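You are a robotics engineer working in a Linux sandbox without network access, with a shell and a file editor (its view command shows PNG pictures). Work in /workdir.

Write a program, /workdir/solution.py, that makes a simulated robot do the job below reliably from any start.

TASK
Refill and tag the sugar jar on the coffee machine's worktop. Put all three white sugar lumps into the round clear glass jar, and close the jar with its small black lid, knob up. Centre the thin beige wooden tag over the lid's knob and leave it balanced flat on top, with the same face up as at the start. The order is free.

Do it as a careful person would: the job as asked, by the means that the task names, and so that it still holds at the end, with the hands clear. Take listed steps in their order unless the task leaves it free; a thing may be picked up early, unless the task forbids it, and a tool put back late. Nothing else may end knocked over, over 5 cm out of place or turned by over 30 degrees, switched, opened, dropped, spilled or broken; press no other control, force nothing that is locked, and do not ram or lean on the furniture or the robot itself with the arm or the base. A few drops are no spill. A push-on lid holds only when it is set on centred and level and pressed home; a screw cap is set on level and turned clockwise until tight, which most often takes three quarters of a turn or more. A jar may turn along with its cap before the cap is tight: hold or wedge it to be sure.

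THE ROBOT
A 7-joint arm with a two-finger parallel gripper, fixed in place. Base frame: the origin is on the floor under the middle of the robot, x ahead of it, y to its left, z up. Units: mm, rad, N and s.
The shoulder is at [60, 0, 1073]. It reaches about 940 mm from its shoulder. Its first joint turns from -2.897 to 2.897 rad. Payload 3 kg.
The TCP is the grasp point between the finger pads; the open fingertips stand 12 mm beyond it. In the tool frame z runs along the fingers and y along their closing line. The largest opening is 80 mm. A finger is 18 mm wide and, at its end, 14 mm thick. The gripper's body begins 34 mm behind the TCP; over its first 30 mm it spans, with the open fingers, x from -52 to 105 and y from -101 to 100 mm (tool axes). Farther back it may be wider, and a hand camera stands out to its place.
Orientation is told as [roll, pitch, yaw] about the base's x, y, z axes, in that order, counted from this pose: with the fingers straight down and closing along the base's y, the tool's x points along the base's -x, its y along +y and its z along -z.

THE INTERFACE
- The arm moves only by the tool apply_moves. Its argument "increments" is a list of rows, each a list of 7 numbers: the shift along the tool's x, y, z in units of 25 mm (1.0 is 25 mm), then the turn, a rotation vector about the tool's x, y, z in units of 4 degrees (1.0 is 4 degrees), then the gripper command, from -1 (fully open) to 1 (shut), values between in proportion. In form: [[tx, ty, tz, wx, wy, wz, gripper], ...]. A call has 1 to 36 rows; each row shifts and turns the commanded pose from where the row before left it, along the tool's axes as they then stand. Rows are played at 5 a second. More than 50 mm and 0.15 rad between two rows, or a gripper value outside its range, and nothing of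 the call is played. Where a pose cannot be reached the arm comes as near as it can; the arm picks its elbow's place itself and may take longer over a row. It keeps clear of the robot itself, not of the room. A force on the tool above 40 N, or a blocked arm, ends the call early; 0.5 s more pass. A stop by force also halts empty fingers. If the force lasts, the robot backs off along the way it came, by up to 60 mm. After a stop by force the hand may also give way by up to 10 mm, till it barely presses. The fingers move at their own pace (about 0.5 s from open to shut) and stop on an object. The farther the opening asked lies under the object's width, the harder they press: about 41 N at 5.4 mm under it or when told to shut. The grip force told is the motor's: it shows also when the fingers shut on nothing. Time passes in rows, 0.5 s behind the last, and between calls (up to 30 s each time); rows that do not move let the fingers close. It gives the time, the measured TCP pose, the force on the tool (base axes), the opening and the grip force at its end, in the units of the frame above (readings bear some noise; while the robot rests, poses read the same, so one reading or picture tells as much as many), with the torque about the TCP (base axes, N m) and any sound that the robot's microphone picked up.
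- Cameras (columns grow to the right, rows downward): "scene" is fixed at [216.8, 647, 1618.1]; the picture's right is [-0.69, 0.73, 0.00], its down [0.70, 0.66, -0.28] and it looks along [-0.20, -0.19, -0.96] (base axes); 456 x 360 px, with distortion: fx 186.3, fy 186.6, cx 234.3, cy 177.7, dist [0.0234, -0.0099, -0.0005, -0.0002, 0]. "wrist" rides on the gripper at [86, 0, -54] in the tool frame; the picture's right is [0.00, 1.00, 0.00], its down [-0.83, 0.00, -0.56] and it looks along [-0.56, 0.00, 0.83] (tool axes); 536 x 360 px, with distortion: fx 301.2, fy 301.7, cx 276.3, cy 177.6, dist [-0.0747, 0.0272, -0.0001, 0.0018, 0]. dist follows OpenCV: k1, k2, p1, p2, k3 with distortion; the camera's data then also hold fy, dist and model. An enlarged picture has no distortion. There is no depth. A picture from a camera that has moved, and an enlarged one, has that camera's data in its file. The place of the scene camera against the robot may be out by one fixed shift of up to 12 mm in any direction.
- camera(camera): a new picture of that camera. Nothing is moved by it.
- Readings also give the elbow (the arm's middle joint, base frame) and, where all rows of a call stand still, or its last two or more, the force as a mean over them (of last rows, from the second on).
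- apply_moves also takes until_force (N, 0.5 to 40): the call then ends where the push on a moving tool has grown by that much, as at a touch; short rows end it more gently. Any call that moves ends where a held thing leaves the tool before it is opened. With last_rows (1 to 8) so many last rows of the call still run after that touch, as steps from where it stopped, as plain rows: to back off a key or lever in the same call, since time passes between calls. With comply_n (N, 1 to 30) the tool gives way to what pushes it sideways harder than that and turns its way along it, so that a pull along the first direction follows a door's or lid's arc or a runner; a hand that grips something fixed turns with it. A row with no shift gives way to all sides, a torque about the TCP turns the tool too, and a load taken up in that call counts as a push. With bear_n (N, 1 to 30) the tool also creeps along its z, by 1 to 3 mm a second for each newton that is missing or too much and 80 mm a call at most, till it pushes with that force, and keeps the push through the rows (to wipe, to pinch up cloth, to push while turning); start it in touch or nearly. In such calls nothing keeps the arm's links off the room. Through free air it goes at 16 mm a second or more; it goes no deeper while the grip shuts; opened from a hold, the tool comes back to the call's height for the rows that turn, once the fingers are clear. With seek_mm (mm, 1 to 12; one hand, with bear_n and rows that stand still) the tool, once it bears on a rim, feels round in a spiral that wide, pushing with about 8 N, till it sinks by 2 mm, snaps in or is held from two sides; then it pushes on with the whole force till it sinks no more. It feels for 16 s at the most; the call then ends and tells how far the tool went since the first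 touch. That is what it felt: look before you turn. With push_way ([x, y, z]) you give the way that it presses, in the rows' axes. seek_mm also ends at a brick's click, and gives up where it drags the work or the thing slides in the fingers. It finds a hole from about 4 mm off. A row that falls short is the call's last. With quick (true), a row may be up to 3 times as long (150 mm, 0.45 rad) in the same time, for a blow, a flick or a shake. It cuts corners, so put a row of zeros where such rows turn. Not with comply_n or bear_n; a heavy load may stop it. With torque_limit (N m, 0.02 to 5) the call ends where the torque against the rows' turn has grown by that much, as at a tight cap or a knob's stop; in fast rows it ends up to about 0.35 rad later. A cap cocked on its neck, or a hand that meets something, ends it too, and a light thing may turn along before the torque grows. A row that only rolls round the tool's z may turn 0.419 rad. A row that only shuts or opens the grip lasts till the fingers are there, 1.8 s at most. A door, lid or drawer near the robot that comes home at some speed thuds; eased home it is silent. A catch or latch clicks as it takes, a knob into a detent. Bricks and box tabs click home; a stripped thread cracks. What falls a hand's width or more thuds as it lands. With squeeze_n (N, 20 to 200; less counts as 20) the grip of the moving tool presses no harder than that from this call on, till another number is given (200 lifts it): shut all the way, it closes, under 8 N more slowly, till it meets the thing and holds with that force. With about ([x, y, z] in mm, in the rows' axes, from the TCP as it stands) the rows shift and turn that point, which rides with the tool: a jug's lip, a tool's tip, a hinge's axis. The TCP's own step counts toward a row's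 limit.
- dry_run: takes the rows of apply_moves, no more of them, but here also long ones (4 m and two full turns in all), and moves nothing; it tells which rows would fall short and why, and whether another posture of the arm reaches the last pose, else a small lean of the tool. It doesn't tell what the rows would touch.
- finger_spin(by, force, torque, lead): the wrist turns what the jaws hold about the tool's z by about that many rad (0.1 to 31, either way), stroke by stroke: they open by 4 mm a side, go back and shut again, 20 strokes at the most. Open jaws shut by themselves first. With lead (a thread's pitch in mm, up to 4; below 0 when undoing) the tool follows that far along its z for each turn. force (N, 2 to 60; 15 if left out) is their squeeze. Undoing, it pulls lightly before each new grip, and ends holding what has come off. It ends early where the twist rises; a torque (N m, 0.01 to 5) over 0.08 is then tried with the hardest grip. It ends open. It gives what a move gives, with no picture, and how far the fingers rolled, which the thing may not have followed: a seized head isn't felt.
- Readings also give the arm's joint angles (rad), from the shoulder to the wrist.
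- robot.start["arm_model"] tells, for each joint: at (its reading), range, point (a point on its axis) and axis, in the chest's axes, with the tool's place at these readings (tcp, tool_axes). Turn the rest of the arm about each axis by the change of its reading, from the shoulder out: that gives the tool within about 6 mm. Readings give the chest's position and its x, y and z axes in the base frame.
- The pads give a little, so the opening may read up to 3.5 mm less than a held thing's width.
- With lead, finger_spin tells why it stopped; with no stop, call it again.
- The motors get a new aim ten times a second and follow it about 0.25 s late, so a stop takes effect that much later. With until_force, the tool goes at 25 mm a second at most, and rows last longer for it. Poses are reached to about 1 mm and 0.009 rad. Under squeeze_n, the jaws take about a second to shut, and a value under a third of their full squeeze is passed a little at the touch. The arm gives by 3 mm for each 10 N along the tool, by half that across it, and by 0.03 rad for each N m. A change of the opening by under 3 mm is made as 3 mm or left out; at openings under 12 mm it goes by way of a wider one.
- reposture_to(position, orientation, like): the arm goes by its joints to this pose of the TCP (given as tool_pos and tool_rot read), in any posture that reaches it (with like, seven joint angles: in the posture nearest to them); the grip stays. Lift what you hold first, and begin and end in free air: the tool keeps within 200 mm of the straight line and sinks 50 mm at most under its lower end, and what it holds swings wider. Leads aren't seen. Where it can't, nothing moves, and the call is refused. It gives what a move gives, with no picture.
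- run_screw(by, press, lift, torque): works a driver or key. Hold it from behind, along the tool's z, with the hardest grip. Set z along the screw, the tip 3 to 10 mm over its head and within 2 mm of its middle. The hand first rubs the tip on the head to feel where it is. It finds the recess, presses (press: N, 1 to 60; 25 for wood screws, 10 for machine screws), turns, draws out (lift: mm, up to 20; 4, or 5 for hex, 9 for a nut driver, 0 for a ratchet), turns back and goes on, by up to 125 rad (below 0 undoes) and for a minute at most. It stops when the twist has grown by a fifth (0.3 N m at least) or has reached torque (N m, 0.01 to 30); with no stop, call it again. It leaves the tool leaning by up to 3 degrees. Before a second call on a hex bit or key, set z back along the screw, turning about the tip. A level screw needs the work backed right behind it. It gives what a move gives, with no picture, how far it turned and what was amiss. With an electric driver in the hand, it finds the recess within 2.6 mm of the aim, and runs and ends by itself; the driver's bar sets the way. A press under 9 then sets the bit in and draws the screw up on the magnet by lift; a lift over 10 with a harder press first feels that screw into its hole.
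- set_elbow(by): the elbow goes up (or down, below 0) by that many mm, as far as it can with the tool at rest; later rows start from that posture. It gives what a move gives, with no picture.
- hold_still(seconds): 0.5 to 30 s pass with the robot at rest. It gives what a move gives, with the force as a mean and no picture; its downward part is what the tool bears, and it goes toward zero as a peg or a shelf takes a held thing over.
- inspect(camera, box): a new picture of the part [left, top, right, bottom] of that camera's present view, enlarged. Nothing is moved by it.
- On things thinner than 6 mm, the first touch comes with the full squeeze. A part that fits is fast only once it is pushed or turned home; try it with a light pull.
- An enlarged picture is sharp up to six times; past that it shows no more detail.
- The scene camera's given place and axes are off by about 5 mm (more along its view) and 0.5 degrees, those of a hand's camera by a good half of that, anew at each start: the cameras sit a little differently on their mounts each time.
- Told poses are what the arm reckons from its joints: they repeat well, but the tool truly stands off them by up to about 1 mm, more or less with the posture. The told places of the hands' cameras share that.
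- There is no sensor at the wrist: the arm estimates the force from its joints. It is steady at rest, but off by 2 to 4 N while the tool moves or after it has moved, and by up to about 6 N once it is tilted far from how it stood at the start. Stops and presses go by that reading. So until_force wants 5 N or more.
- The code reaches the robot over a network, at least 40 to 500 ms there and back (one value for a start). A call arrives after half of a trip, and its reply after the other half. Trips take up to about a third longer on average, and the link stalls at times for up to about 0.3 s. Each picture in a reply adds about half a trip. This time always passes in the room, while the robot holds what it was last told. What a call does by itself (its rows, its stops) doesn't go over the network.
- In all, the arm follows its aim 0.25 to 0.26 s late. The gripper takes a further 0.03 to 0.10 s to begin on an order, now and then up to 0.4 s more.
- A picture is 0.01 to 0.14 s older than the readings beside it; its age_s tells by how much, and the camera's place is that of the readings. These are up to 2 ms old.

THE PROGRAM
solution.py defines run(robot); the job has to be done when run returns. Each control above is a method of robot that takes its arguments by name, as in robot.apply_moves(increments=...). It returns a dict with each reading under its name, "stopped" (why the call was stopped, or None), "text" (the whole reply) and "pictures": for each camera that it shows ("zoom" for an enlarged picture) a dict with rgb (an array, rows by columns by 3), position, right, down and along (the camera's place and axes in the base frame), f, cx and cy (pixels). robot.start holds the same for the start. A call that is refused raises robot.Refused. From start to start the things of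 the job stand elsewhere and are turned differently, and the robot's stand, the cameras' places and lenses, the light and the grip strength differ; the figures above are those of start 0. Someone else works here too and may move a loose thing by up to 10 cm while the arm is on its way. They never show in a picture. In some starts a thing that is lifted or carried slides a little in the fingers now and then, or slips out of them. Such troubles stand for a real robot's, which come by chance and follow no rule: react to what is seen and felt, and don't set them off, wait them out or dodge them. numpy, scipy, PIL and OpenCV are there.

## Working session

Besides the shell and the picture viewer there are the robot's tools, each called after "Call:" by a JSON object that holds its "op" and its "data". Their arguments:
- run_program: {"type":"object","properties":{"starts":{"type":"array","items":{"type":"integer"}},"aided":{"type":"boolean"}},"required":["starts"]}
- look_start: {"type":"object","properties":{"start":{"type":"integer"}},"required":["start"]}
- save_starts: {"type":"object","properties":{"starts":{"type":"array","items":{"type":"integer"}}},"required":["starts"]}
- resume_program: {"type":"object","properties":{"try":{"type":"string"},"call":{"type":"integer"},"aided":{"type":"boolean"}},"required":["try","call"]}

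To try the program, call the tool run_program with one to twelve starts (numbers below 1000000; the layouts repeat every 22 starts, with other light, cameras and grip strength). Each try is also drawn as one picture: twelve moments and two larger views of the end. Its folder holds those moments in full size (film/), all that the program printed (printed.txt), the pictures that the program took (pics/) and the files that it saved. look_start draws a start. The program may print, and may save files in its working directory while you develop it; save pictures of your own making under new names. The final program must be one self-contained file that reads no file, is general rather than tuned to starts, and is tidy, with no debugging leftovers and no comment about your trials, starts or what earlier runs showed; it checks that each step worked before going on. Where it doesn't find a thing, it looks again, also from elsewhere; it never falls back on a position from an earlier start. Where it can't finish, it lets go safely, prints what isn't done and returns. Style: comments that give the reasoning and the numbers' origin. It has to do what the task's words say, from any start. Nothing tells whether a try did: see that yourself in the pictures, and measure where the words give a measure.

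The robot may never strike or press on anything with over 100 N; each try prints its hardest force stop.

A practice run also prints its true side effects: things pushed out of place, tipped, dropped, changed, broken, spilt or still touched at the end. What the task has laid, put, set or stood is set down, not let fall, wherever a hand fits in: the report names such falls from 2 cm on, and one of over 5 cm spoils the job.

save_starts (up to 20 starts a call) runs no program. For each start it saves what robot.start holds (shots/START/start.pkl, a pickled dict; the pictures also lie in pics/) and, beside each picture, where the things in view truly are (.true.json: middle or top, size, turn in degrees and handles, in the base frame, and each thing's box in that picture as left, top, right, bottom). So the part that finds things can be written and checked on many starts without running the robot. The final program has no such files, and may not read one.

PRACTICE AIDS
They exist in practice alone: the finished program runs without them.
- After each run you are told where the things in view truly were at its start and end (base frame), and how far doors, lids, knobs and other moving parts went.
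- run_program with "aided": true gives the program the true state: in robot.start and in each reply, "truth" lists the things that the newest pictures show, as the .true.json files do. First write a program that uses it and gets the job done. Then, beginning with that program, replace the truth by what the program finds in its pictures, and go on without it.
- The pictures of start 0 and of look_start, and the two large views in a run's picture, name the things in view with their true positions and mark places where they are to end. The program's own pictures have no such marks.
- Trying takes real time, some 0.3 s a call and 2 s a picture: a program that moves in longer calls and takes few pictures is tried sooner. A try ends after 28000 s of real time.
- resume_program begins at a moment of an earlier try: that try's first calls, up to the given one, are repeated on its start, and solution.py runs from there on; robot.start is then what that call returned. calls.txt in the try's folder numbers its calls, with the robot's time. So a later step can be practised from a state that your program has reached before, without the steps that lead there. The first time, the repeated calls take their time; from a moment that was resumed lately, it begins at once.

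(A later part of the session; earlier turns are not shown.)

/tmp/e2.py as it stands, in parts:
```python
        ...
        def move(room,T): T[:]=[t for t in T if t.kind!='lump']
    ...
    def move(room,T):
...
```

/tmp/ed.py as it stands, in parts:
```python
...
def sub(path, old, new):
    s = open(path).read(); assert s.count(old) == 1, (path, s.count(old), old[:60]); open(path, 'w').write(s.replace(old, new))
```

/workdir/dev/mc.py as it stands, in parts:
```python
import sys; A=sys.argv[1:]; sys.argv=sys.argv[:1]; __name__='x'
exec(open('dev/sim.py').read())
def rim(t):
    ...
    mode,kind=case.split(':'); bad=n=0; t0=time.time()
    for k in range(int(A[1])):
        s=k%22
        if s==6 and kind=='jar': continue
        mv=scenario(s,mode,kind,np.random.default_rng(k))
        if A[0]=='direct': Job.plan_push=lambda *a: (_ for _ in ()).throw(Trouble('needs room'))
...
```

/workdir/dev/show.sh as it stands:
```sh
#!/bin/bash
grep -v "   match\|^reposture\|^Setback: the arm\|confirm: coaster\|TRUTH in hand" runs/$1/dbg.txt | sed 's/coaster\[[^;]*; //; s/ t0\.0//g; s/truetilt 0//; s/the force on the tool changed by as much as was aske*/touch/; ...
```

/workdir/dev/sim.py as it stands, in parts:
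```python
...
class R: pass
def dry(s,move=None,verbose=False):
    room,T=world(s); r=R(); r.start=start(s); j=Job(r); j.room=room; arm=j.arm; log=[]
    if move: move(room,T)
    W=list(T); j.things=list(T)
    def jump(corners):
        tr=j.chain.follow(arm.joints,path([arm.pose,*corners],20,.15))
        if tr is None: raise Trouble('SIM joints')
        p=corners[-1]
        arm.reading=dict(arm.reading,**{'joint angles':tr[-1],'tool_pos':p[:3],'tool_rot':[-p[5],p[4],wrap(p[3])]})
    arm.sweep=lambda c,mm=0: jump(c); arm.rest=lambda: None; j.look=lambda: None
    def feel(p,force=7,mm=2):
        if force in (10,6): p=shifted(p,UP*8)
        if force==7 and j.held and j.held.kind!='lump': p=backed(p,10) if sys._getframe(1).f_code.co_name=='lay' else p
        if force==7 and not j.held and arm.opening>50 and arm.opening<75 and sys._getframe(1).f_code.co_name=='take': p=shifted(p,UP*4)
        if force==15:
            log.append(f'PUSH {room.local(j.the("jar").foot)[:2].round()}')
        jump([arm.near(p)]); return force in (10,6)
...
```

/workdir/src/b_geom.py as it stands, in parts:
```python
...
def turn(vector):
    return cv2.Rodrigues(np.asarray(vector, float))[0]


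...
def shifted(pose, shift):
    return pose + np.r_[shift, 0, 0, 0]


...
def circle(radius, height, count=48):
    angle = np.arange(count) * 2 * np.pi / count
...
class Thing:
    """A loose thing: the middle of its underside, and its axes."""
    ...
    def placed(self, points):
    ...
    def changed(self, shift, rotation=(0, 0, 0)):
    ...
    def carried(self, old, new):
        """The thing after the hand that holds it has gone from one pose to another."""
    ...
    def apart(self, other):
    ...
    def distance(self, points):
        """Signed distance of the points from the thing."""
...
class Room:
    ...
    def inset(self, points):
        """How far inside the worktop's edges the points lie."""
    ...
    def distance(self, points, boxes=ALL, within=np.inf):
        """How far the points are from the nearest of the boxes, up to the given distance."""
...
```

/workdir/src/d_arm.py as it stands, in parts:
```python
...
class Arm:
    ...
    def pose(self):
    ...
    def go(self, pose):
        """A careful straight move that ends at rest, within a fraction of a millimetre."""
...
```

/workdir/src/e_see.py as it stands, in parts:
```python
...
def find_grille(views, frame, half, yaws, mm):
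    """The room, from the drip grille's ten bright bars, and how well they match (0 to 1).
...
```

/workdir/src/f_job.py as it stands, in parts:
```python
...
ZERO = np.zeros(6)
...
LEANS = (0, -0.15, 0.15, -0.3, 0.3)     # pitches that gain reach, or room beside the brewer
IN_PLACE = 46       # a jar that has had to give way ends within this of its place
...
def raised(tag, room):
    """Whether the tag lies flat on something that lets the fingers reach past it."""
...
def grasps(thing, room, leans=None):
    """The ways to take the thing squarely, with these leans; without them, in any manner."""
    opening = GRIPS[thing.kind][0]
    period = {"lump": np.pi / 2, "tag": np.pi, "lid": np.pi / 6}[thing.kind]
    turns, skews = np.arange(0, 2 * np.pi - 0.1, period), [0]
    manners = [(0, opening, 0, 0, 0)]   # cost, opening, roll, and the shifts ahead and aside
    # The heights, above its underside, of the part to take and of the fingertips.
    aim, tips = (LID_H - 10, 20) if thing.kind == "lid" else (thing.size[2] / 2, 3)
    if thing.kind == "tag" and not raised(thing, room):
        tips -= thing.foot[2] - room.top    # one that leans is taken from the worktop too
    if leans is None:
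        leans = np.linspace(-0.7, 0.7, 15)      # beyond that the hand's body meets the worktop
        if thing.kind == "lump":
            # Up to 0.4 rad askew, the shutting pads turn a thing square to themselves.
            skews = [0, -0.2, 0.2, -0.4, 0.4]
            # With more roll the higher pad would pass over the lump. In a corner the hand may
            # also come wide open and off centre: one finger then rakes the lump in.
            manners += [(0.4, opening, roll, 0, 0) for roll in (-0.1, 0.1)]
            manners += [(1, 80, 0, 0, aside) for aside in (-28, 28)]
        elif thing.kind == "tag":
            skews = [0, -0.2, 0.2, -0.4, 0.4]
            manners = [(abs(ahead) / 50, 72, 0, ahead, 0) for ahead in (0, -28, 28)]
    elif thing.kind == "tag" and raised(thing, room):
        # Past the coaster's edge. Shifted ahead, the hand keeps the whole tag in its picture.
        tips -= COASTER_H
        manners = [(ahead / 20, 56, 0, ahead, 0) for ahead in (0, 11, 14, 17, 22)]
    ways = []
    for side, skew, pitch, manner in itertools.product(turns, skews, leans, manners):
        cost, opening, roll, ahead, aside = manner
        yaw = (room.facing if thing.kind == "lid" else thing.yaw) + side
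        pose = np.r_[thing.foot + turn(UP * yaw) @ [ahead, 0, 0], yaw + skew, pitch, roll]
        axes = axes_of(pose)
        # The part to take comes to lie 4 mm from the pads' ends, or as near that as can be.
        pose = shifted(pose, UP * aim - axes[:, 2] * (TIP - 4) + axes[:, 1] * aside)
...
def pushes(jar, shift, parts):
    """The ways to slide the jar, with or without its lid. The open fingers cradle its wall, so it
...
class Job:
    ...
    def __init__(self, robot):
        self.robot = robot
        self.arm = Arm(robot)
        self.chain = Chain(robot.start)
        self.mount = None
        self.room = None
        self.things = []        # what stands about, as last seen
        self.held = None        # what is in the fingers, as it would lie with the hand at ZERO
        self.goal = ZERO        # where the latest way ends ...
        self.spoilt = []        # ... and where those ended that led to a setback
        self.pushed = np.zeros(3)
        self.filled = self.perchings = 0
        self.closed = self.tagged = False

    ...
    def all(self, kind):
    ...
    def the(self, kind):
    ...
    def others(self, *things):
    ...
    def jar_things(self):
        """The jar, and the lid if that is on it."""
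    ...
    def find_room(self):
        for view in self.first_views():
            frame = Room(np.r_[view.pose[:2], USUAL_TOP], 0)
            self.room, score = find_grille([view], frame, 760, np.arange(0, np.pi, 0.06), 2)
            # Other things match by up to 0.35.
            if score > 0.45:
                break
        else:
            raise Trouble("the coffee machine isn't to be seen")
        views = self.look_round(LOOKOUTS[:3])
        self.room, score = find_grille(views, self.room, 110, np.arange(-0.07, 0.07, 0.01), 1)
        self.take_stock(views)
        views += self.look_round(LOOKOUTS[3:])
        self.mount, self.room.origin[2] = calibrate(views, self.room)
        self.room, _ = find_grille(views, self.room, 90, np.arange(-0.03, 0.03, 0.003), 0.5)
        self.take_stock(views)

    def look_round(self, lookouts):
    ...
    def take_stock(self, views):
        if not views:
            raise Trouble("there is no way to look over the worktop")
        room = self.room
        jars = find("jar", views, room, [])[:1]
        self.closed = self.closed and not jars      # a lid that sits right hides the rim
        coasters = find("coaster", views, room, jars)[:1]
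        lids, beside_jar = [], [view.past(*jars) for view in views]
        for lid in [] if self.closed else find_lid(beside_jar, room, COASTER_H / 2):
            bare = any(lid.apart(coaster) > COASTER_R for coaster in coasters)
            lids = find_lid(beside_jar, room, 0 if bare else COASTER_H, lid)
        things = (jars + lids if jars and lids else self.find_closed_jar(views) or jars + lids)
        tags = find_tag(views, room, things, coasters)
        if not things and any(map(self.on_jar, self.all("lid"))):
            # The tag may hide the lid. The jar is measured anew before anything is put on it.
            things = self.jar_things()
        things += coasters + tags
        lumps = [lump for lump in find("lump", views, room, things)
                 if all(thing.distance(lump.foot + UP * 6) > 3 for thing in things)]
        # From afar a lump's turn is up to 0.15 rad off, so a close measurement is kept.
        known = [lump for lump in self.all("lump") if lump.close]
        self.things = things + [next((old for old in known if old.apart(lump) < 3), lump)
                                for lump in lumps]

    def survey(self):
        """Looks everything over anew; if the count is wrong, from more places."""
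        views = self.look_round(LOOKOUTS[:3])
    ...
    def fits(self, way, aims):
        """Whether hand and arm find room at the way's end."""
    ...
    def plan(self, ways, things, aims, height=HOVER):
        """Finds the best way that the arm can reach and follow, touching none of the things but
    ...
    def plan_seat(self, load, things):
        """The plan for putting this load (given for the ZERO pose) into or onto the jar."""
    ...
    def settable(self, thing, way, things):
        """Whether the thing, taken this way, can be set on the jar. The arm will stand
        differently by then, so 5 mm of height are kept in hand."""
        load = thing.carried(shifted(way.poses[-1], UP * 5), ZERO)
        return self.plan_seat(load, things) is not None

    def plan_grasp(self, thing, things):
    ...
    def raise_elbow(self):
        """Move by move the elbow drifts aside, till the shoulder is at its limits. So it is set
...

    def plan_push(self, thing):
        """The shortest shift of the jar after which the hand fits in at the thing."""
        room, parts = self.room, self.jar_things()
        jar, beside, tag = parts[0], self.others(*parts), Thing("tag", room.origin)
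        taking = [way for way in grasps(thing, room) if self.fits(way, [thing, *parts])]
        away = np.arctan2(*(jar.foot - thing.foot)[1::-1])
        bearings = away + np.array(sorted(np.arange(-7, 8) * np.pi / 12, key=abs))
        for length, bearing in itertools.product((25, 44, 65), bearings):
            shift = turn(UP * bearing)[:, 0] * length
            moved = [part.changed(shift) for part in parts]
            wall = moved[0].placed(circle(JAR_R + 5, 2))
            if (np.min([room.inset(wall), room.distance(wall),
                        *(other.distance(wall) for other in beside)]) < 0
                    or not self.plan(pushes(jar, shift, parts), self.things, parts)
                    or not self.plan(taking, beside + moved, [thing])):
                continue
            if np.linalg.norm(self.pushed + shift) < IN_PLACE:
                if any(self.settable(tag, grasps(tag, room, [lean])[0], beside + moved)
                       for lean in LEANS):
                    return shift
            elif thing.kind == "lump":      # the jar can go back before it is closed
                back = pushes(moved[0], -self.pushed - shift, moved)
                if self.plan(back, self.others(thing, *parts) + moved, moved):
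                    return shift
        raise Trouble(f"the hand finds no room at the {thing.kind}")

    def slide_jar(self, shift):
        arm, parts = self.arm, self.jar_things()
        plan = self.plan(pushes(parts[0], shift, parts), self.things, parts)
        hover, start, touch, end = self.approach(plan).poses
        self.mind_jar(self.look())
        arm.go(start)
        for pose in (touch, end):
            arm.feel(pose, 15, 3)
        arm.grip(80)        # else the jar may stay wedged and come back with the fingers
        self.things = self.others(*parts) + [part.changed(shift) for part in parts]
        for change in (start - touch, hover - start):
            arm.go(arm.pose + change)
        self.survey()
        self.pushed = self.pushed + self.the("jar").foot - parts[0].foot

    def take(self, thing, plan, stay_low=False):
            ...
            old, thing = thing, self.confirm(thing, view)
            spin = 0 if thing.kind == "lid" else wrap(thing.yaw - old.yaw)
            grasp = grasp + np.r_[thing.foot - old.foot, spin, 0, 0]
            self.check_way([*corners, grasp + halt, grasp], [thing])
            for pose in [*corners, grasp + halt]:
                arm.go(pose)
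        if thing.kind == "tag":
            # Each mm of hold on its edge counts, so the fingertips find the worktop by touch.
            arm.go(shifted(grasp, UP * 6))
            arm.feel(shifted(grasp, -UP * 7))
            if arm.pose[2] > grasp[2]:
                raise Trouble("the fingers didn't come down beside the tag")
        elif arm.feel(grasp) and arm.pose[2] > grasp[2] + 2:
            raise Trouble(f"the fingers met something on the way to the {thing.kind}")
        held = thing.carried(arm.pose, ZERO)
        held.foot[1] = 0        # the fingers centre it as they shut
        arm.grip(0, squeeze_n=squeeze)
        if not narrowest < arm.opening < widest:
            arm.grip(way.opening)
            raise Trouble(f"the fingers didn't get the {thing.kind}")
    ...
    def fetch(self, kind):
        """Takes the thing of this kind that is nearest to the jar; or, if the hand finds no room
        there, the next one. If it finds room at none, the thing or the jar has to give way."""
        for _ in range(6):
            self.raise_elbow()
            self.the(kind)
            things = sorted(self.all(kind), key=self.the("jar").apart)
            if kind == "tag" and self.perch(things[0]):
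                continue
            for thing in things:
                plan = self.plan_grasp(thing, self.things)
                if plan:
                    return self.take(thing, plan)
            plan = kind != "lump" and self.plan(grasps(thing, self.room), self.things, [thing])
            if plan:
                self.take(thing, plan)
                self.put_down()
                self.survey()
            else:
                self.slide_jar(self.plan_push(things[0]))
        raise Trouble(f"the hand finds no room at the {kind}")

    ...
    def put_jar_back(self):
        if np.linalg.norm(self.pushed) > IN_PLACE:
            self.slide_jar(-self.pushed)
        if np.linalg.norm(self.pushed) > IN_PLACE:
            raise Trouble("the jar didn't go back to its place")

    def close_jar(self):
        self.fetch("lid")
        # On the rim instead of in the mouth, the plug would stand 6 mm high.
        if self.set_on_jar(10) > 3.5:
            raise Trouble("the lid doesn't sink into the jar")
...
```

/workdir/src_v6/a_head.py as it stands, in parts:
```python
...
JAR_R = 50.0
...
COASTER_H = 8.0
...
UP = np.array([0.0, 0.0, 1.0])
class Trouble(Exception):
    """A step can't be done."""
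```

```bash
cd /workdir; cp -r src src_v7; cat > /tmp/e1.py <<'E'
exec(open('/tmp/ed.py').read())
F='src/f_job.py'
sub(F,'''    if thing.kind == "tag" and not raised(thing, room):
        tips -= thing.foot[2] - room.top    # one that leans is taken from the worktop too
''','''    if thing.kind == "tag":
        tips = room.top - thing.foot[2]     # on the worktop, also where the tag lies above it
''')
sub(F,'''        tips -= COASTER_H
''','')
sub(F,'''            arm.go(shifted(grasp, UP * 6))
            arm.feel(shifted(grasp, -UP * 7))
            if arm.pose[2] > grasp[2]:
''','''            arm.go(shifted(grasp, UP * 9))
            arm.feel(shifted(grasp, -UP * 4))
            if arm.pose[2] > grasp[2] + 3:
''')
sub(F,'''        """Whether the thing, taken this way, can be set on the jar. The arm will stand
        differently by then, so 5 mm of height are kept in hand."""
        load = thing.carried(shifted(way.poses[-1], UP * 5), ZERO)
        return self.plan_seat(load, things) is not None
''','''        """Whether the thing, taken this way, can be set on the jar. The arm will stand
        differently by then, so it has to do a little lower and higher too."""
        return all(self.plan_seat(thing.carried(shifted(way.poses[-1], UP * mm), ZERO), things)
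                   for mm in (-2, 4))
''')
sub(F,'''        self.pushed = np.zeros(3)
''','''        self.home = None        # where the jar stood at first ...
        self.pushed = np.zeros(3)   # ... and how far from there the hand has left it
''')
sub(F,'''        self.room, _ = find_grille(views, self.room, 90, np.arange(-0.03, 0.03, 0.003), 0.5)
        self.take_stock(views)
''','''        self.room, _ = find_grille(views, self.room, 90, np.arange(-0.03, 0.03, 0.003), 0.5)
        self.take_stock(views)
''')
sub(F,'''        self.things = things + [next((old for old in known if old.apart(lump) < 3), lump)
                                for lump in lumps]
''','''        self.things = things + [next((old for old in known if old.apart(lump) < 3), lump)
                                for lump in lumps]
        if jars and self.home is None and self.mount is not None:
            self.home = jars[0].foot
''')
s=open(F).read()
a=s.index('    def plan_push(self, thing):'); b=s.index('    def slide_jar(self, shift):')
s=s[:a]+'''    def slidable(self, parts, shift, beside):
        """Whether the jar's way is free, and the hand can push it along there."""
        length = np.linalg.norm(shift)
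        wall = np.vstack([parts[0].placed(circle(JAR_R + 5, 2)) + shift * mm / length
                          for mm in np.arange(length, min(20, length / 2), -25)])
        gaps = [self.room.inset(wall), self.room.distance(wall)]
        return (np.min(gaps + [other.distance(wall) for other in beside]) > 0
                and self.plan(pushes(parts[0], shift, parts), beside + parts, parts) is not None)

    def closable(self, things):
        """Whether the hand finds room over the jar for the tag, and so for the lid too."""
        tag = Thing("tag", self.room.origin)
        return any(self.settable(tag, grasps(tag, self.room, [lean])[0], things) for lean in LEANS)

    def plan_return(self, parts, beside):
        """The shift that takes the jar to its place, or else to 25 mm from there; or None."""
        shifts = self.home - parts[0].foot + np.vstack([np.zeros(3), circle(25, 0, 8)])
        return next((shift for shift in shifts if self.slidable(parts, shift, beside)
                     and self.closable(beside + [part.changed(shift) for part in parts])), None)

    def plan_push(self, thing):
        """A short shift of the jar after which the hand fits in at the thing; if it can be, one
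        that leaves the jar in its place."""
        parts = self.jar_things()
        jar, beside = parts[0], self.others(*parts)
        taking = [way for way in grasps(thing, self.room) if self.fits(way, [thing, *parts])]
        away = np.arctan2(*(jar.foot - thing.foot)[1::-1])
        bearings = away + np.array(sorted(np.arange(-7, 8) * np.pi / 12, key=abs))
        shifts = [turn(UP * bearing)[:, 0] * mm for mm in (25, 44, 65) for bearing in bearings]
        offset = jar.foot - self.home
        if np.linalg.norm(offset) > 20:
            shifts.insert(0, -offset)
        for astray, shift in sorted(((np.linalg.norm(offset + shift) > IN_PLACE, shift)
                                     for shift in shifts), key=lambda pair: pair[0]):
            moved = [part.changed(shift) for part in parts]
            if (astray and thing.kind != "lump" or not self.slidable(parts, shift, beside)
                    or not self.plan(taking, beside + moved, [thing])):
                continue
            # Once the lump is out of the way, the jar can go back.
            if (self.plan_return(moved, self.others(thing, *parts)) is not None if astray
                    else self.closable(beside + moved)):
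                return shift
        raise Trouble(f"the hand finds no room at the {thing.kind}")

'''+s[b:]
open(F,'w').write(s)
sub(F,'''        self.things = self.others(*parts) + [part.changed(shift) for part in parts]
        for change''','''        self.things = self.others(*parts) + [part.changed(shift) for part in parts]
        self.pushed = self.the("jar").foot - self.home
        for change''')
sub(F,'''        self.pushed = self.pushed + self.the("jar").foot - parts[0].foot
''','''        self.pushed = self.the("jar").foot - self.home
''')
sub(F,'''        if np.linalg.norm(self.pushed) > IN_PLACE:
            self.slide_jar(-self.pushed)
        if np.linalg.norm(self.pushed) > IN_PLACE:
''','''        if np.linalg.norm(self.pushed) > IN_PLACE:
            self.raise_elbow()
            parts = self.jar_things()
            shift = self.plan_return(parts, self.others(*parts))
            if shift is None:
                raise Trouble("the hand finds no room to put the jar back")
            self.slide_jar(shift)
        if np.linalg.norm(self.pushed) > IN_PLACE:
''')
sub('dev/sim.py','''    if move: move(room,T)
''','''    j.home=[t for t in T if t.kind=='jar'][0].foot.copy()
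    if move: move(room,T)
''')
E
python3 /tmp/e1.py; (time python3 dev/sim.py 0 1 2 3 4 5 6 7 8 9 10) > /tmp/s1.txt 2>&1 & cd /workdir; sleep 1; python3 dev/sim.py 11 12 13 14 15 16 17 18 19 20 21 > /tmp/s2.txt 2>&1; wait; cat /tmp/s1.txt /tmp/s2.txt
```

```text
0 6 L[-17,0] >[0,0] L[20,-6] >[0,0] L[-3,0] >[0,0] lid[0,0] >[0,0] tag[30,0] >[128,0] deep[128,0] >[0,0] end h 365 3s
1 6 L[-122,-11] >[0,0] RE L/[-161,0] >[0,0] RE L[15,0] >[0,0] lid[0,0] >[0,0] tag[41,0] >[115,0] deep[115,0] >[0,0] end h 365 4s
2 6 RE L[-9,-6] >[0,0] L[45,0] >[0,0] L/[-110,29] >[0,0] lid[0,0] >[0,0] tag[98,0] >[143,0] RE deep[143,0] >[0,0] end h 365 4s
3 6 L[-1,0] >[0,0] L[-18,0] >[0,0] L[29,0] >[0,0] lid[0,0] >[0,0] tag[135,0] >[162,0] deep[162,0] >[0,0] end h 365 3s
4 5 L[-85,-6] >[0,0] L[-19,0] >[0,0] L[33,-11] >[0,0] lid[0,0] >[0,0] tag[107,0] >[170,0] deep[170,0] >[0,0] end h 365 3s
5 5 L/[153,11] >[0,0] L[-36,0] >[0,0] L[-37,0] >[0,0] lid[0,0] >[0,0] tag[89,0] >[104,0] deep[104,0] >[0,0] end h 365 2s
6 5 L[-36,0] >[-68,0] L[5,0] >[-68,0] push[-88,-9] PUSH [-173.  100.] PUSH [-173.  100.] L/[90,17] >[0,0] lid/[150,0] >[0,0] tag/[-66,0] >[128,0] deep[128,0] >[0,0] end h 365 16s
7 5 L[62,-23] >[0,0] L/[-41,0] >[0,0] L[41,-6] >[0,0] lid[0,0] >[0,0] tag[71,0] >[165,0] deep[165,0] >[0,0] end h 365 4s
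8 6 L[-46,0] >[-45,-9] L[-8,0] >[-45,-9] L/[-23,-23] >[-45,-9] lid[0,0] >[-68,0] tag[165,0] >[122,0] RE deep[122,-9] >[-68,-9] end h 157 7s
9 5 L[24,0] >[0,-9] L[-29,0] >[0,-9] L/[-42,-6] >[0,-9] lid[0,-9] >[0,-9] tag[58,0] >[157,0] deep[157,9] >[-135,9] end h 365 8s
10 5 L[106,11] >[0,0] L[-143,11] >[0,0] L[23,0] >[0,0] lid[0,0] >[0,0] tag[80,0] >[160,0] deep[160,0] >[0,0] end h 365 3s

real	0m58.001s
user	0m57.553s
sys	0m0.064s
11 6 L[-12,-6] >[0,0] L/[89,17] >[0,0] L[-32,0] >[0,0] lid[0,0] >[0,0] tag[43,0] >[156,0] deep[156,0] >[0,0] end h 365 2s
12 6 L[-76,0] >[0,0] RE L[-58,-17] >[0,0] L[8,0] >[0,0] lid[0,0] >[0,0] tag/[-39,0] >[99,0] deep[99,0] >[0,0] end h 365 3s
13 6 L[-12,-11] >[0,0] L[4,0] >[0,0] L/[-13,-23] >[0,0] lid[0,0] >[0,0] tag[72,0] >[147,0] deep[147,0] >[0,0] end h 365 3s
14 6 L[54,-23] >[0,0] L[38,0] >[0,0] L[6,0] >[0,0] lid[0,0] >[0,0] tag[119,0] >[125,0] deep[125,0] >[0,0] end h 365 2s
15 5 L[15,-23] >[-45,0] L/[-40,0] >[-45,0] L[-28,0] >[-45,0] lid[0,0] >[-45,0] tag[176,0] >[136,0] deep[136,0] >[-45,0] end h 365 3s
16 6 L[-41,0] >[0,0] L[-90,0] >[0,0] L[-33,0] >[0,0] lid[0,0] >[0,0] tag[170,0] >[159,0] deep[159,0] >[0,0] end h 365 3s
17 6 L[-69,0] >[0,0] L[-2,0] >[0,0] L[-16,0] >[0,0] lid[0,0] >[0,0] tag/[-9,0] >[103,0] deep[103,0] >[0,0] end h 365 2s
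18 6 L[81,0] >[0,0] L[74,0] >[0,0] L[-31,0] >[0,0] lid[0,0] >[0,0] tag/[87,0] >[115,0] deep[115,0] >[0,0] end h 365 3s
19 6 L[12,0] >[0,0] L[-4,0] >[0,0] L[-1,0] >[0,0] lid[0,0] >[0,0] tag/[128,0] >[120,0] deep[120,0] >[0,0] end h 365 3s
20 6 RE L[107,6] >[0,0] L[-44,0] >[0,0] L[3,0] >[0,0] lid[0,0] >[0,0] tag[118,0] >[157,0] RE deep[157,0] >[0,0] end h 365 2s
21 6 RE L[-34,0] >[-22,0] L[-115,40] >[-22,0] L[4,0] >[-22,0] RE lid[0,0] >[-22,0] tag/[-19,0] >[99,0] deep[99,0] >[22,0] end h 365 9s
```

```bash
cd /workdir; cat > /tmp/e1.py <<'E'
exec(open('/tmp/ed.py').read())
F='src/f_job.py'
sub(F,'''        if jars and self.home is None and self.mount is not None:
            self.home = jars[0].foot
''','''        if self.home is None and self.mount is not None and self.all("jar"):
            self.home = self.the("jar").foot
''')
sub('dev/mc.py',"        if s==6 and kind=='jar': continue\n","")
sub('dev/mc.py',"for k in range(int(A[1])):","for k in range(*map(int,A[1].split(','))):")
E
python3 /tmp/e1.py; timeout 560 python3 dev/mc.py all 0,44 moved:jar > /tmp/s1.txt 2>&1 & cd /workdir; sleep 1; timeout 560 python3 dev/mc.py all 44,88 moved:jar > /tmp/s2.txt 2>&1; wait; cat /tmp/s1.txt /tmp/s2.txt
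```

```text
   4 jar at [-149.  -76.] yaw 52 jar [-181. -139.] base [  92. -708.] | ] L/[174,6,-6] >[0,0] lid[0,0] >[0,0] tag[107,0] >[170,0] deep[170,0] >[0,0] end h 365 18s
   6 jar at [-182.   41.] yaw 72 jar [-173.  100.] base [-258. -608.] |    16.] PUSH [-219.   16.] lid/[150,0] >[-68,0] tag/[-66,-9] >[145,-9] FAIL SIM joints 65s
   26 jar at [-155.  -61.] yaw 52 jar [-181. -139.] base [  92. -708.] | 61.] L[174,17] >[0,0] lid[0,0] >[0,0] tag[107,0] >[170,0] deep[170,0] >[0,0] end h 365 14s
   28 jar at [-148.  155.] yaw 72 jar [-173.  100.] base [-258. -608.] | 6 5 L[-36,0] >[-90,0] L[5,0] >[-90,0] FAIL the hand finds no room at the lump 15s
   32 jar at [-200.  -26.] yaw 39 jar [-176.  -96.] base [  92. -708.] | ] RE L[-143,11] >[0,0] lid[0,0] >[0,0] tag[80,0] >[160,0] deep[160,0] >[0,0] end h 365 28s
   34 jar at [-135.  -83.] yaw -13 jar [-209. -141.] base [  92. -657.] | 83.] L/[-166,0] >[0,0] lid[0,0] >[0,0] tag/[-39,0] >[99,0] deep[99,0] >[0,0] end h 365 18s
   37 jar at [-153.   84.] yaw -30 jar [-177.    6.] base [  92. -708.] | 15 5 L[4,-11] FAIL the hand finds no room 1s
moved:jar 3 of 44 310s
   54 jar at [-225.  -45.] yaw 39 jar [-176.  -96.] base [  92. -708.] | ] RE L[-143,11] >[0,0] lid[0,0] >[0,0] tag[80,0] >[160,0] deep[160,0] >[0,0] end h 365 39s
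   56 jar at [-168.  -77.] yaw -13 jar [-209. -141.] base [  92. -657.] | 77.] L/[-166,0] >[0,0] lid[0,0] >[0,0] tag/[-39,0] >[99,0] deep[99,0] >[0,0] end h 365 18s
   59 jar at [-160.  -82.] yaw -30 jar [-177.    6.] base [  92. -708.] | [15,-23] >[-45,0] lid[0,0] >[-45,0] tag[176,0] >[136,0] deep[136,0] >[-45,0] end h 365 12s
   61 jar at [-225.  -10.] yaw -71 jar [-233. -107.] base [  92. -657.] | ] L[-69,-6] >[0,0] RE lid[0,0] >[0,0] tag/[-9,0] >[103,0] deep[103,0] >[0,0] end h 365 22s
moved:jar 0 of 44 280s
```

```bash
cd /workdir; cat > /tmp/e1.py <<'E'
exec(open('/tmp/ed.py').read())
F='src/f_job.py'
s=open(F).read()
a=s.index('    def closable(self, things):'); b=s.index('    def slide_jar(self, shift):')
s=s[:a]+'''    def jar_takes(self, kind, things):
        """Whether the hand finds room over the jar with this kind. The tag needs the most."""
        if kind == "lump":
            return self.plan_seat(Thing(kind, np.zeros(3)), things) is not None
        tag = Thing("tag", self.room.origin)
        return any(self.settable(tag, grasps(tag, self.room, [lean])[0], things) for lean in LEANS)

    def plan_return(self, parts, beside):
        """The shift that takes the jar to its place, or else to 25 mm from there; or None."""
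        for shift in self.home - parts[0].foot + np.vstack([np.zeros(3), circle(25, 0, 8)]):
            if (np.linalg.norm(shift) > 10 and self.slidable(parts, shift, beside)
                    and self.jar_takes("tag", beside + [part.changed(shift) for part in parts])):
                return shift
        return None

    def plan_push(self, thing):
        """A short shift of the jar after which the hand fits in at the thing."""
        parts = self.jar_things()
        jar, beside = parts[0], self.others(*parts)
        taking = [way for way in grasps(thing, self.room) if self.fits(way, [thing, *parts])]
        away = np.arctan2(*(jar.foot - thing.foot)[1::-1])
        bearings = away + np.array(sorted(np.arange(-7, 8) * np.pi / 12, key=abs))
        shifts = [turn(UP * bearing)[:, 0] * mm for mm in (25, 44, 65) for bearing in bearings]
        if np.linalg.norm(jar.foot - self.home) > 20:
            shifts.insert(0, self.home - jar.foot)

        def astray(shift):
            return np.linalg.norm(jar.foot + shift - self.home) > IN_PLACE

        for shift in sorted(shifts, key=astray):
            moved = [part.changed(shift) for part in parts]
            if (not self.slidable(parts, shift, beside)
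                    or not self.plan(taking, beside + moved, [thing])):
                continue
            if not astray(shift):
                if self.jar_takes("tag", beside + moved):
                    return shift
            # It may leave its place only for a lump: it can go back before it is closed.
            elif (thing.kind == "lump" and self.jar_takes("lump", beside + moved)
                  and self.plan_return(moved, self.others(thing, *parts)) is not None):
                return shift
        raise Trouble(f"the hand finds no room at the {thing.kind}")

    def return_jar(self):
        """Slides the jar back to its place. Returns whether there was a way to."""
        parts = self.jar_things()
        shift = self.plan_return(parts, self.others(*parts))
        if shift is not None:
            self.slide_jar(shift)
        return shift is not None

'''+s[b:]
open(F,'w').write(s)
sub(F,'''            self.raise_elbow()
            parts = self.jar_things()
            shift = self.plan_return(parts, self.others(*parts))
            if shift is None:
                raise Trouble("the hand finds no room to put the jar back")
            self.slide_jar(shift)
''','''            self.raise_elbow()
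            self.return_jar()
''')
sub(F,'''            self.the(kind)
            things = sorted''','''            self.the(kind)
            if (np.linalg.norm(self.the("jar").foot - self.home) > 20
                    and not self.jar_takes(kind, self.things) and self.return_jar()):
                continue
            things = sorted''')
E
python3 /tmp/e1.py; timeout 560 python3 dev/mc.py all 0,44 moved:jar > /tmp/s1.txt 2>&1 & cd /workdir; sleep 1; timeout 560 python3 dev/mc.py all 88,132 moved:jar > /tmp/s2.txt 2>&1; wait; cat /tmp/s1.txt /tmp/s2.txt
```

```text
   4 jar at [-149.  -76.] yaw 52 jar [-181. -139.] base [  92. -708.] | ] L/[174,6,-6] >[0,0] lid[0,0] >[0,0] tag[107,0] >[170,0] deep[170,0] >[0,0] end h 365 21s
   6 jar at [-182.   41.] yaw 72 jar [-173.  100.] base [-258. -608.] |    16.] PUSH [-219.   16.] lid/[150,0] >[-68,0] tag/[-66,-9] >[145,-9] FAIL SIM joints 64s
   26 jar at [-155.  -61.] yaw 52 jar [-181. -139.] base [  92. -708.] | 61.] L[174,17] >[0,0] lid[0,0] >[0,0] tag[107,0] >[170,0] deep[170,0] >[0,0] end h 365 12s
   28 jar at [-148.  155.] yaw 72 jar [-173.  100.] base [-258. -608.] | 6 5 L[-36,0] >[-90,0] L[5,0] >[-90,0] FAIL the hand finds no room at the lump 9s
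   32 jar at [-200.  -26.] yaw 39 jar [-176.  -96.] base [  92. -708.] | ] RE L[-143,11] >[0,0] lid[0,0] >[0,0] tag[80,0] >[160,0] deep[160,0] >[0,0] end h 365 30s
   34 jar at [-135.  -83.] yaw -13 jar [-209. -141.] base [  92. -657.] | 83.] L/[-166,0] >[0,0] lid[0,0] >[0,0] tag/[-39,0] >[99,0] deep[99,0] >[0,0] end h 365 17s
   37 jar at [-153.   84.] yaw -30 jar [-177.    6.] base [  92. -708.] | 15 5 L[4,-11] FAIL the hand finds no room 3s
moved:jar 3 of 44 334s
   92 jar at [-135.  -60.] yaw 52 jar [-181. -139.] base [  92. -708.] | 60.] L[174,17] >[0,0] lid[0,0] >[0,0] tag[107,0] >[170,0] deep[170,0] >[0,0] end h 365 23s
   93 jar at [-184.  -51.] yaw 2 jar [-196. -122.] base [  92. -708.] | 51.] L/[153,11] >[0,0] lid[0,0] >[0,0] tag[89,0] >[104,0] deep[104,0] >[0,0] end h 365 14s
   111 jar at [-194.  -34.] yaw 49 jar [-180.  -82.] base [ 142. -607.] | E L/[-161,0] >[0,0] lid[0,0] >[0,0] RE tag[41,0] >[115,0] deep[115,0] >[0,0] end h 365 13s
   115 jar at [-163.  -89.] yaw 2 jar [-196. -122.] base [  92. -708.] | 89.] L/[153,11] >[0,0] lid[0,0] >[0,0] tag[89,0] >[104,0] deep[104,0] >[0,0] end h 365 11s
   119 jar at [-215.   93.] yaw 75 jar [-246.   15.] base [  92. -708.] | 9 5 L[24,0] FAIL the hand finds no room 5s
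moved:jar 1 of 44 288s
```

```bash
cd /workdir; dev/show.sh 020_start45 '1,75p' 230; echo; dev/show.sh 020_start67 '1,70p' 230
```

```text
[12|3|19s] take_stock: jar[-179.5 -84.3 -0. ] y0 s1.00; lid[257. 1.5 8. ] y45 s1.48; tag[ 99.6 -72.6 0. ] y131 s0.91; lump[ 7. -102.9 0. ] y12 s1.00; lump[-156.1 27.1 0. ] y11 s1.00; lump[-273.1 -36.2 -0. ] y53 s1.00
[21|6|37s] take_stock: jar[-178.2 -81.6 0. ] y-0 s1.00; lid[259.9 0.5 8. ] y45 s1.55; tag[102.7 -74. 0. ] y131 s1.00; lump[ 8.7 -103.3 0. ] y15 s1.00; lump[-154.3 27.2 -0. ] y17 s1.00; lump[-272.3 -33. -0. ] y56 s1.00
[21|6|37s] find_room: [387. 530.1 915. ] -45.01 mount [-0.9 41.6 94.2] [0.05, 0.36, -0.2]
[24|6|72s] approach: [-273.6 -32.2 16.5] [-123.8 -11.5 0. ] open 30 q3 0.38
Setback: the lump is no longer where it was.
[38|10|95s] take_stock: jar[-178.6 -81.8 0. ] y0 s1.00; lid[259.9 -0.1 8. ] y45 s1.54; tag[102.2 -73.8 0. ] y131 s1.00; lump[ 8.5 -103.2 0. ] y14 s1.00; lump[-154.5 26.8 0. ] y13 s1.00; lump[-272.3 -33.1 0. ] y-27 s1.00
[44|11|113s] approach: [-275.1 -31.7 17.6] [63.2 22.9 0. ] open 30 q3 0.24
[46|12|114s] confirm: lump[-272.4 -32.9 -0. ] y-32 s1.00 err[-1.8 -0.5 0. ] 
Setback: the hand's way is no longer clear.
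[57|15|130s] take_stock: jar[-178.7 -81.9 0. ] y0 s1.00; lid[260. 0.1 8. ] y45 s1.53; tag[102.5 -74. 0. ] y131 s1.00; lump[ 8.6 -103.3 0. ] y14 s1.00; lump[-154.7 26.8 0. ] y12 s1.00; lump[-272.4 -32.9 -0. ] y-32 s1.00
[60|15|149s] approach: [-273.7 -32. 16.5] [-121.8 -11.5 0. ] open 30 q3 0.45
Setback: the lump is no longer where it was.
[74|19|172s] take_stock: jar[-178.5 -81.7 0. ] y0 s1.00; lid[260.1 -0.2 8. ] y45 s1.51; tag[102.4 -73.8 0. ] y131 s0.99; lump[ 8.6 -103.2 0. ] y14 s1.00; lump[-154.6 27. 0. ] y12 s1.00; lump[-272.4 -32.9 0. ] y-26 s1.00
[80|20|190s] approach: [-275.2 -31.5 17.6] [63.6 22.9 0. ] open 30 q3 0.24
[82|21|191s] confirm: lump[-272.6 -32.8 -0. ] y-32 s1.00 err[-1.9 -0.3 0. ] 
Setback: the hand's way is no longer clear.
[93|24|207s] take_stock: jar[-178.6 -81.6 0. ] y0 s1.00; lid[260.1 -0.2 8. ] y45 s1.53; tag[102.3 -73.6 0. ] y131 s1.00; lump[ 8.5 -103.1 0. ] y14 s1.00; lump[-154.5 27.1 0. ] y14 s1.00; lump[-272.6 -32.8 -0. ] y-32 s1.00
[95|24|224s] approach: [-276.8 -35.8 18. ] [125.3 40.1 0. ] open 30 q3 0.35
[97|25|225s] confirm: lump[-272.3 -32.8 -0. ] y-33 s1.00 err[-1.7 -0.6 0. ] 
[103|26|234s] confirm: lump[-272.2 -32.7 0. ] y-32 s1.00 err[-1.5 -0.5 0. ] 
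[110|26|248s] take: lump w 15.5
[111|26|256s] approach: [-178.6 -81.6 83. ] [0. 0. 0.] open 30 q3 0.27
[113|27|257s] measure_jar: True jar[-178. -81.1 0. ] y-0 s0.97 err[-0.2 -0.3 0. ] 
[119|28|263s] measure_jar: True jar[-178.1 -80.9 0. ] y-0 s1.00 err[-0.1 -0.1 0. ] 
[125|28|277s] approach: [-154.5 27.1 15. ] [-53.2 0. 0. ] open 30 q3 0.14
 TRUTH new place: lump [-184.5 -71.5 6. ] tilt 90 (look 29)
[127|29|278s] confirm: lump[-154.4 27.8 0. ] y19 s1.00 err[-0.5 -0.1 0. ] 
[133|30|287s] confirm: lump[-154. 27.7 -0. ] y20 s1.00 err[-0.3 -0.4 0. ] 
Setback: the hand's way is no longer clear.
[144|33|308s] take_stock: jar[-178.6 -81.8 0. ] y-0 s1.00; lid[260.2 -0.2 8. ] y45 s1.51; tag[102.5 -73.9 0. ] y131 s1.00; lump[ 8.7 -103.5 0. ] y14 s1.00; lump[-154. 27.7 -0. ] y20 s1.00
[146|33|323s] approach: [-155.5 28.6 19.4] [31.6 11.5 5.7] open 30 q3 0.12
[148|34|324s] confirm: lump[-154.5 27.6 -0. ] y20 s1.00 err[-0.7 -0.1 0. ] 
[154|35|333s] confirm: lump[-154.2 27.5 -0. ] y19 s1.00 err[-0.5 -0.4 0. ] 
[161|35|347s] take: lump w 15.1
[162|35|354s] approach: [-178.6 -81.8 83. ] [0. 0. 0.] open 30 q3 0.21
[164|36|355s] measure_jar: True jar[-178.3 -81. 0. ] y-0 s1.00 err[-0.3 -0. 0. ] 
[170|37|361s] measure_jar: True jar[-178.3 -80.9 0. ] y-0 s1.00 err[-0.2 -0. 0. ] 
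[176|37|374s] approach: [ 8.7 -103.5 15. ] [13.5 0. 0. ] open 30 q3 0.05
 TRUTH new place: lump [-185.9 -64.5 6. ] tilt 90 (look 38)
 TRUTH new place: lump [-180.2 -84.3 6. ] tilt 90 (look 38)
[178|38|375s] confirm: lump[ 8.6 -103. 0. ] y15 s1.00 err[-0.7 0.2 0. ] 
[184|39|385s] confirm: lump[ 8.6 -103.1 -0. ] y15 s1.00 err[-0.8 0.1 0. ] 
[191|39|399s] take: lump w 15.5
[192|39|402s] approach: [-178.3 -80.9 83. ] [0. 0. 0.] open 30 q3 0.15
[194|40|404s] measure_jar: True jar[-178.7 -81.2 -0. ] y0 s1.00 err[-0.7 0.1 0. ] 
[200|41|410s] measure_jar: True jar[-179. -80.6 -0. ] y0 s1.00 err[-0.6 0.7 0. ] 
 TRUTH new place: lump [-168.9 -78.6 6. ] tilt 90 (look 42)
 TRUTH new place: lump [-183.8 -93.5 6. ] tilt 180 (look 42)
[213|44|431s] take_stock: jar[-179.1 -81.8 0. ] y0 s0.99; lid[259.7 -0.2 8. ] y45 s1.51; tag[102.2 -73.7 0. ] y131 s0.97
[215|44|445s] approach: [259.7 -0.2 40. ] [0. 0. 0.] open 36 q3 -0.29
[217|45|446s] confirm: lid[260.7 0.7 8. ] y45 s1.51 err[-1.2 0.2 0. ] 
[223|46|454s] confirm: lid[260.8 1.3 8. ] y45 s1.42 err[-0.7 0.6 0. ] 
[230|46|468s] take: lid w 17.3
[232|46|478s] approach: [-178.9 -81.3 121.1] [ 0. -0.1 -0.3] open 36 q3 0.11
[234|47|479s] measure_jar: True jar[-178.6 -81.1 0. ] y0 s1.00 err[-0.6 0. 0. ] 
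[234|47|479s] measure_held: [ 0.6 0. 32.1] tilt 0.3 s0.00 err[-0.2 -0.3 0.7] truetilt 1
[240|48|488s] measure_held: [ 0.6 0. 32.1] tilt 0.3 s0.00 err[-0.9 0.5 1. ] 
 [241] stop: stopped in row 12: touch [204.5, 599.4, 1036.6] w 17.3 []
[241|48|492s] set_on_jar: 0.5
 TRUTH new place: lid [-178.1 -80.7 89. ] tilt 0 (look 49)
[246|49|498s] measure_jar: True lid[-178.3 -81.5 89. ] y45 s0.68 err[-0.6 -0.4 0. ] 
[248|49|504s] approach: [102.2 -73.7 15. ] [41.4 0. 0. ] open 62 q3 -0.09
[250|50|505s] confirm: tag[102.6 -73.7 0. ] y131 s1.00 err[-0.6 0.4 0. ] 
 TRUTH new place: tag [ 5. -65.8 -0. ] tilt 0 (look 51)
Setback: the tag is no longer where it was.
[267|54|534s] take_stock: jar[-178.4 -81.4 -0. ] y45 s0.00; lid[-178.4 -81.4 89. ] y45 s0.83; tag[ 3.6 -66.3 0. ] y133 s1.00
[269|54|547s] approach: [ 5.2 -68.1 17.1] [ 42.7 -17.2 0. ] open 62 q3 -0.07
[271|55|548s] confirm: tag[ 3.9 -66.5 0. ] y132 s1.00 err[-1.3 0.3 0. ] 
[277|56|557s] confirm: tag[ 4.1 -66.2 -0. ] y132 s0.95 err[-0.9 0.4 0. ] 
 [286] stop: stopped in row 7: touch [343.1, 477.8, 929.0] w 61.9 []
 [288] stop: stopped in row 5: the held thing left the tool[343.3, 468.7, 957.1] w 35.6 []
 TRUTH new place: tag [ 9.3 -71.5 -0. ] tilt 0 (look 57)
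[299|59|592s] take_stock: jar[-178.2 -81.5 -0. ] y45 s0.00; lid[-178.2 -81.5 89. ] y45 s0.82; tag[ 9.2 -71.9 0. ] y133 s1.00
[301|59|604s] approach: [ 10.8 -73.6 17.1] [ 42.8 -17.2 0. ] open 62 q3 -0.08
[303|60|606s] confirm: tag[ 9.1 -72. 0. ] y133 s1.00 err[-0.4 -0.2 0. ] 

[9|2|15s] take_stock: jar[-178.9 -81.9 0. ] y-0 s1.00; lid[262.1 -1.3 8. ] y45 s1.62; tag[103.5 -75.7 0. ] y131 s1.00; lump[ 8.8 -105.2 0. ] y14 s1.00; lump[-155.3 26.6 0. ] y15 s1.00; lump[-273.9 -33. 0. ] y55 s1.00
[18|5|34s] take_stock: jar[-177.8 -82.4 0. ] y-0 s1.00; lid[260.5 0.2 8. ] y45 s1.58; tag[103.4 -74.2 0. ] y131 s1.00; lump[ 9.3 -103.7 0. ] y15 s1.00; lump[-154.2 26.9 0. ] y18 s1.00; lump[-272.1 -33.7 -0. ] y-31 s1.00
[18|5|34s] find_room: [387.6 531.5 915.4] -45.13 mount [ 0.4 42.1 90.8] [-0.21, 0.0, 0.11]
[21|5|70s] approach: [-272.8 -33.3 15.8] [-120.7 -5.7 0. ] open 30 q3 -0.04
Setback: the lump is no longer where it was.
[35|9|95s] take_stock: jar[-178.1 -82.4 0. ] y-0 s1.00; lid[260.8 0.4 8. ] y45 s1.58; tag[103.1 -74.1 0. ] y131 s1.00; lump[ 9.1 -103.7 -0. ] y14 s1.00; lump[-154.3 26.7 0. ] y14 s1.00; lump[-272.3 -33.6 0. ] y55 s1.00
[37|9|110s] approach: [-275.2 -32.4 17.6] [66.8 22.9 0. ] open 30 q3 0.18
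Setback: the jar is no longer where it was.
[50|13|130s] take_stock: jar[-178.2 -82.4 0. ] y0 s1.00; lid[260.8 0.2 8. ] y45 s1.57; tag[103.2 -74.3 0. ] y131 s1.00; lump[ 9.2 -103.7 0. ] y15 s1.00; lump[-154.5 26.7 0. ] y14 s1.00; lump[-272.5 -33.5 0. ] y55 s1.00
[53|13|150s] approach: [-273.8 -32.6 16.5] [-125. -11.5 0. ] open 30 q3 0.36
[55|14|152s] confirm: lump[-272. -33.6 -0. ] y58 s1.00 err[-0.1 0.6 0.4] 
[65|15|170s] confirm: lump[-271.1 -34.4 -0. ] y58 s1.00 err[-0.1 -0.6 0.4] 
[72|15|186s] take: lump w 15.4
[74|15|197s] approach: [-178.2 -82.4 83. ] [0. 0. 0.] open 30 q3 -0.12
[76|16|198s] measure_jar: True jar[-177.4 -82.1 0. ] y0 s1.00 err[0.2 0.3 0.4] 
[82|17|206s] measure_jar: True jar[-177.5 -81.8 0. ] y0 s0.95 err[0.4 0.5 0.4] 
[88|17|221s] approach: [-154.5 26.7 15. ] [-52.7 0. 0. ] open 30 q3 -0.26
 TRUTH new place: lump [-180.9 -93.1 5.6] tilt 90 (look 18)
[90|18|222s] confirm: lump[-153.7 26.7 -0. ] y20 s1.00 err[0.1 0.3 0.4] 
Setback: the hand's way is no longer clear.
[101|21|241s] take_stock: jar[-178.6 -82.4 0. ] y0 s1.00; lid[260.9 0.3 8. ] y45 s1.59; tag[103.1 -74.2 0. ] y132 s1.00; lump[ 9.2 -103.7 0. ] y14 s1.00; lump[-153.7 26.7 -0. ] y20 s1.00
[104|21|261s] approach: [-153.7 26.7 15. ] [-160.1 0. 0. ] open 30 q3 0.07
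Setback: the lump is no longer where it was.
[118|25|286s] take_stock: jar[-178.4 -82.6 0. ] y0 s1.00; lid[260.6 0.2 8. ] y45 s1.56; tag[103.1 -74.2 0. ] y132 s1.00; lump[ 9.2 -103.9 0. ] y15 s1.00; lump[-154.3 26.6 0. ] y14 s1.00
[121|25|305s] approach: [-155. 26.2 15.8] [126.6 5.7 0. ] open 30 q3 0.23
[123|26|307s] confirm: lump[-154.1 26.4 -0. ] y19 s1.00 err[-0.5 0.4 0.4] 
[129|27|317s] confirm: lump[-154.1 26.4 -0. ] y20 s0.98 err[-0.4 0.4 0.4] 
Setback: the fingers didn't get the lump.
[147|30|357s] take_stock: jar[-178.5 -82.5 0. ] y0 s1.00; lid[260.7 0.2 8. ] y45 s1.54; tag[103. -74.1 0. ] y131 s1.00; lump[ 9.1 -103.7 0. ] y14 s1.00; lump[-154.1 26.4 -0. ] y20 s0.98
[153|31|378s] approach: [-155.6 27.4 19.4] [32. 11.5 5.7] open 30 q3 0.07
[155|32|379s] confirm: lump[-154.1 26.7 -0. ] y20 s1.00 err[-0.2 0.6 0.4] 
[159|33|387s] confirm: lump[-154.1 27. -0. ] y20 s1.00 err[-0. 0.8 0.4] 
[166|33|403s] take: lump w 15.2
[167|33|409s] approach: [-178.5 -82.5 83. ] [0. 0. 0.] open 30 q3 0.15
[169|34|410s] measure_jar: True jar[-177.9 -81.9 0. ] y0 s1.00 err[-0. 0.8 0.4] 
[173|35|415s] measure_jar: True jar[-177.7 -82. 0. ] y0 s0.98 err[0.1 0.6 0.4] 
[179|35|429s] approach: [ 9.1 -103.7 15. ] [14.1 0. 0. ] open 30 q3 0.00
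 TRUTH new place: lump [-178. -101.6 5.6] tilt 90 (look 36)
 TRUTH new place: lump [-200. -86.8 5.6] tilt 180 (look 36)
[181|36|431s] confirm: lump[ 9.5 -103.7 0. ] y16 s1.00 err[-0.2 0.7 0.4] 
[187|37|441s] confirm: lump[ 9.8 -103.2 -0. ] y16 s1.00 err[0.4 0.8 0.4] 
[194|37|457s] take: lump w 15.4
[195|37|460s] approach: [-177.7 -82. 83. ] [0. 0. 0.] open 30 q3 0.11
[197|38|462s] measure_jar: True jar[-178.2 -82. 0. ] y0 s1.00 err[-0.3 -0.1 0.4] 
[201|39|467s] measure_jar: True jar[-178.1 -82.1 0. ] y0 s0.98 err[-0.3 -0.2 0.4] 
 TRUTH new place: lump [-203.5 -86.1 5.6] tilt 180 (look 40)
 TRUTH new place: lump [-184.4 -81.1 5.6] tilt 0 (look 40)
[214|42|491s] take_stock: jar[-179.9 -82.1 0. ] y0 s1.00; lid[260.8 0.2 8. ] y45 s1.56; tag[103. -74.1 0. ] y132 s1.00
[216|42|504s] approach: [260.8 0.2 40. ] [0. 0. 0.] open 36 q3 -0.29
[218|43|505s] confirm: lid[261.3 0.6 8. ] y45 s1.59 err[-0.7 -0.2 0.4] 
[222|44|512s] confirm: lid[261.4 1.7 8. ] y45 s1.44 err[0.2 0.5 0.4] 
[227|44|525s] take: lid w 17.2
[229|44|535s] approach: [-179.8 -81.5 120.1] [ 0. 0. -0.3] open 36 q3 0.07
[231|45|537s] measure_jar: True jar[-179.2 -82.2 0. ] y-0 s1.00 err[-0.1 0.5 0.4] 
[231|45|537s] measure_held: [ 0.6 0. 31.1] tilt 0.3 s0.00 err[0.4 1.2 1.1] 
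[237|46|546s] measure_held: [ 0.6 0. 31.1] tilt 0.3 s0.00 err[0.8 0.6 0.7] 
 [238] stop: stopped in row 12: touch [203.4, 601.5, 1035.9] w 17.2 []
[238|46|551s] set_on_jar: 0.4
 TRUTH new place: lid [-179.5 -83.2 88.6] tilt 0 (look 47)
[243|47|557s] measure_jar: True lid[-179.6 -82.9 89. ] y45 s0.73 err[0.1 0.3 0.4] 
[245|47|563s] approach: [103. -74.1 15. ] [41.6 0. 0. ] open 62 q3 -0.12
[247|48|565s] confirm: tag[103.6 -74.5 0. ] y131 s1.00 err[-0.1 0.6 0.4] 
[253|49|575s] confirm: tag[103.6 -74.2 -0. ] y131 s1.00 err[0. 0.7 0.4] 
 [262] stop: stopped in row 7: touch [408.6, 406.3, 927.6] w 62.2 []
[264|49|594s] take: tag w 47.0
[265|49|597s] approach: [217.8 -19.1 20.2] [115.6 -0. -0.1] open 62 q3 -0.02
[267|50|599s] measure_held: [ 1.1 -0. 11.5] tilt 0.1 s0.00 err[-0.3 -0.3 1.7] 
 [272] stop: stopped in row 8: touch [528.3, 363.1, 935.7] w 47.0 []
[276|50|620s] approach: [206.7 -25.1 15. ] [115.5 0. 0. ] open 56 q3 -0.01
 TRUTH new place: tag [219.2 -18.7 7.6] tilt 0 (look 51)
```

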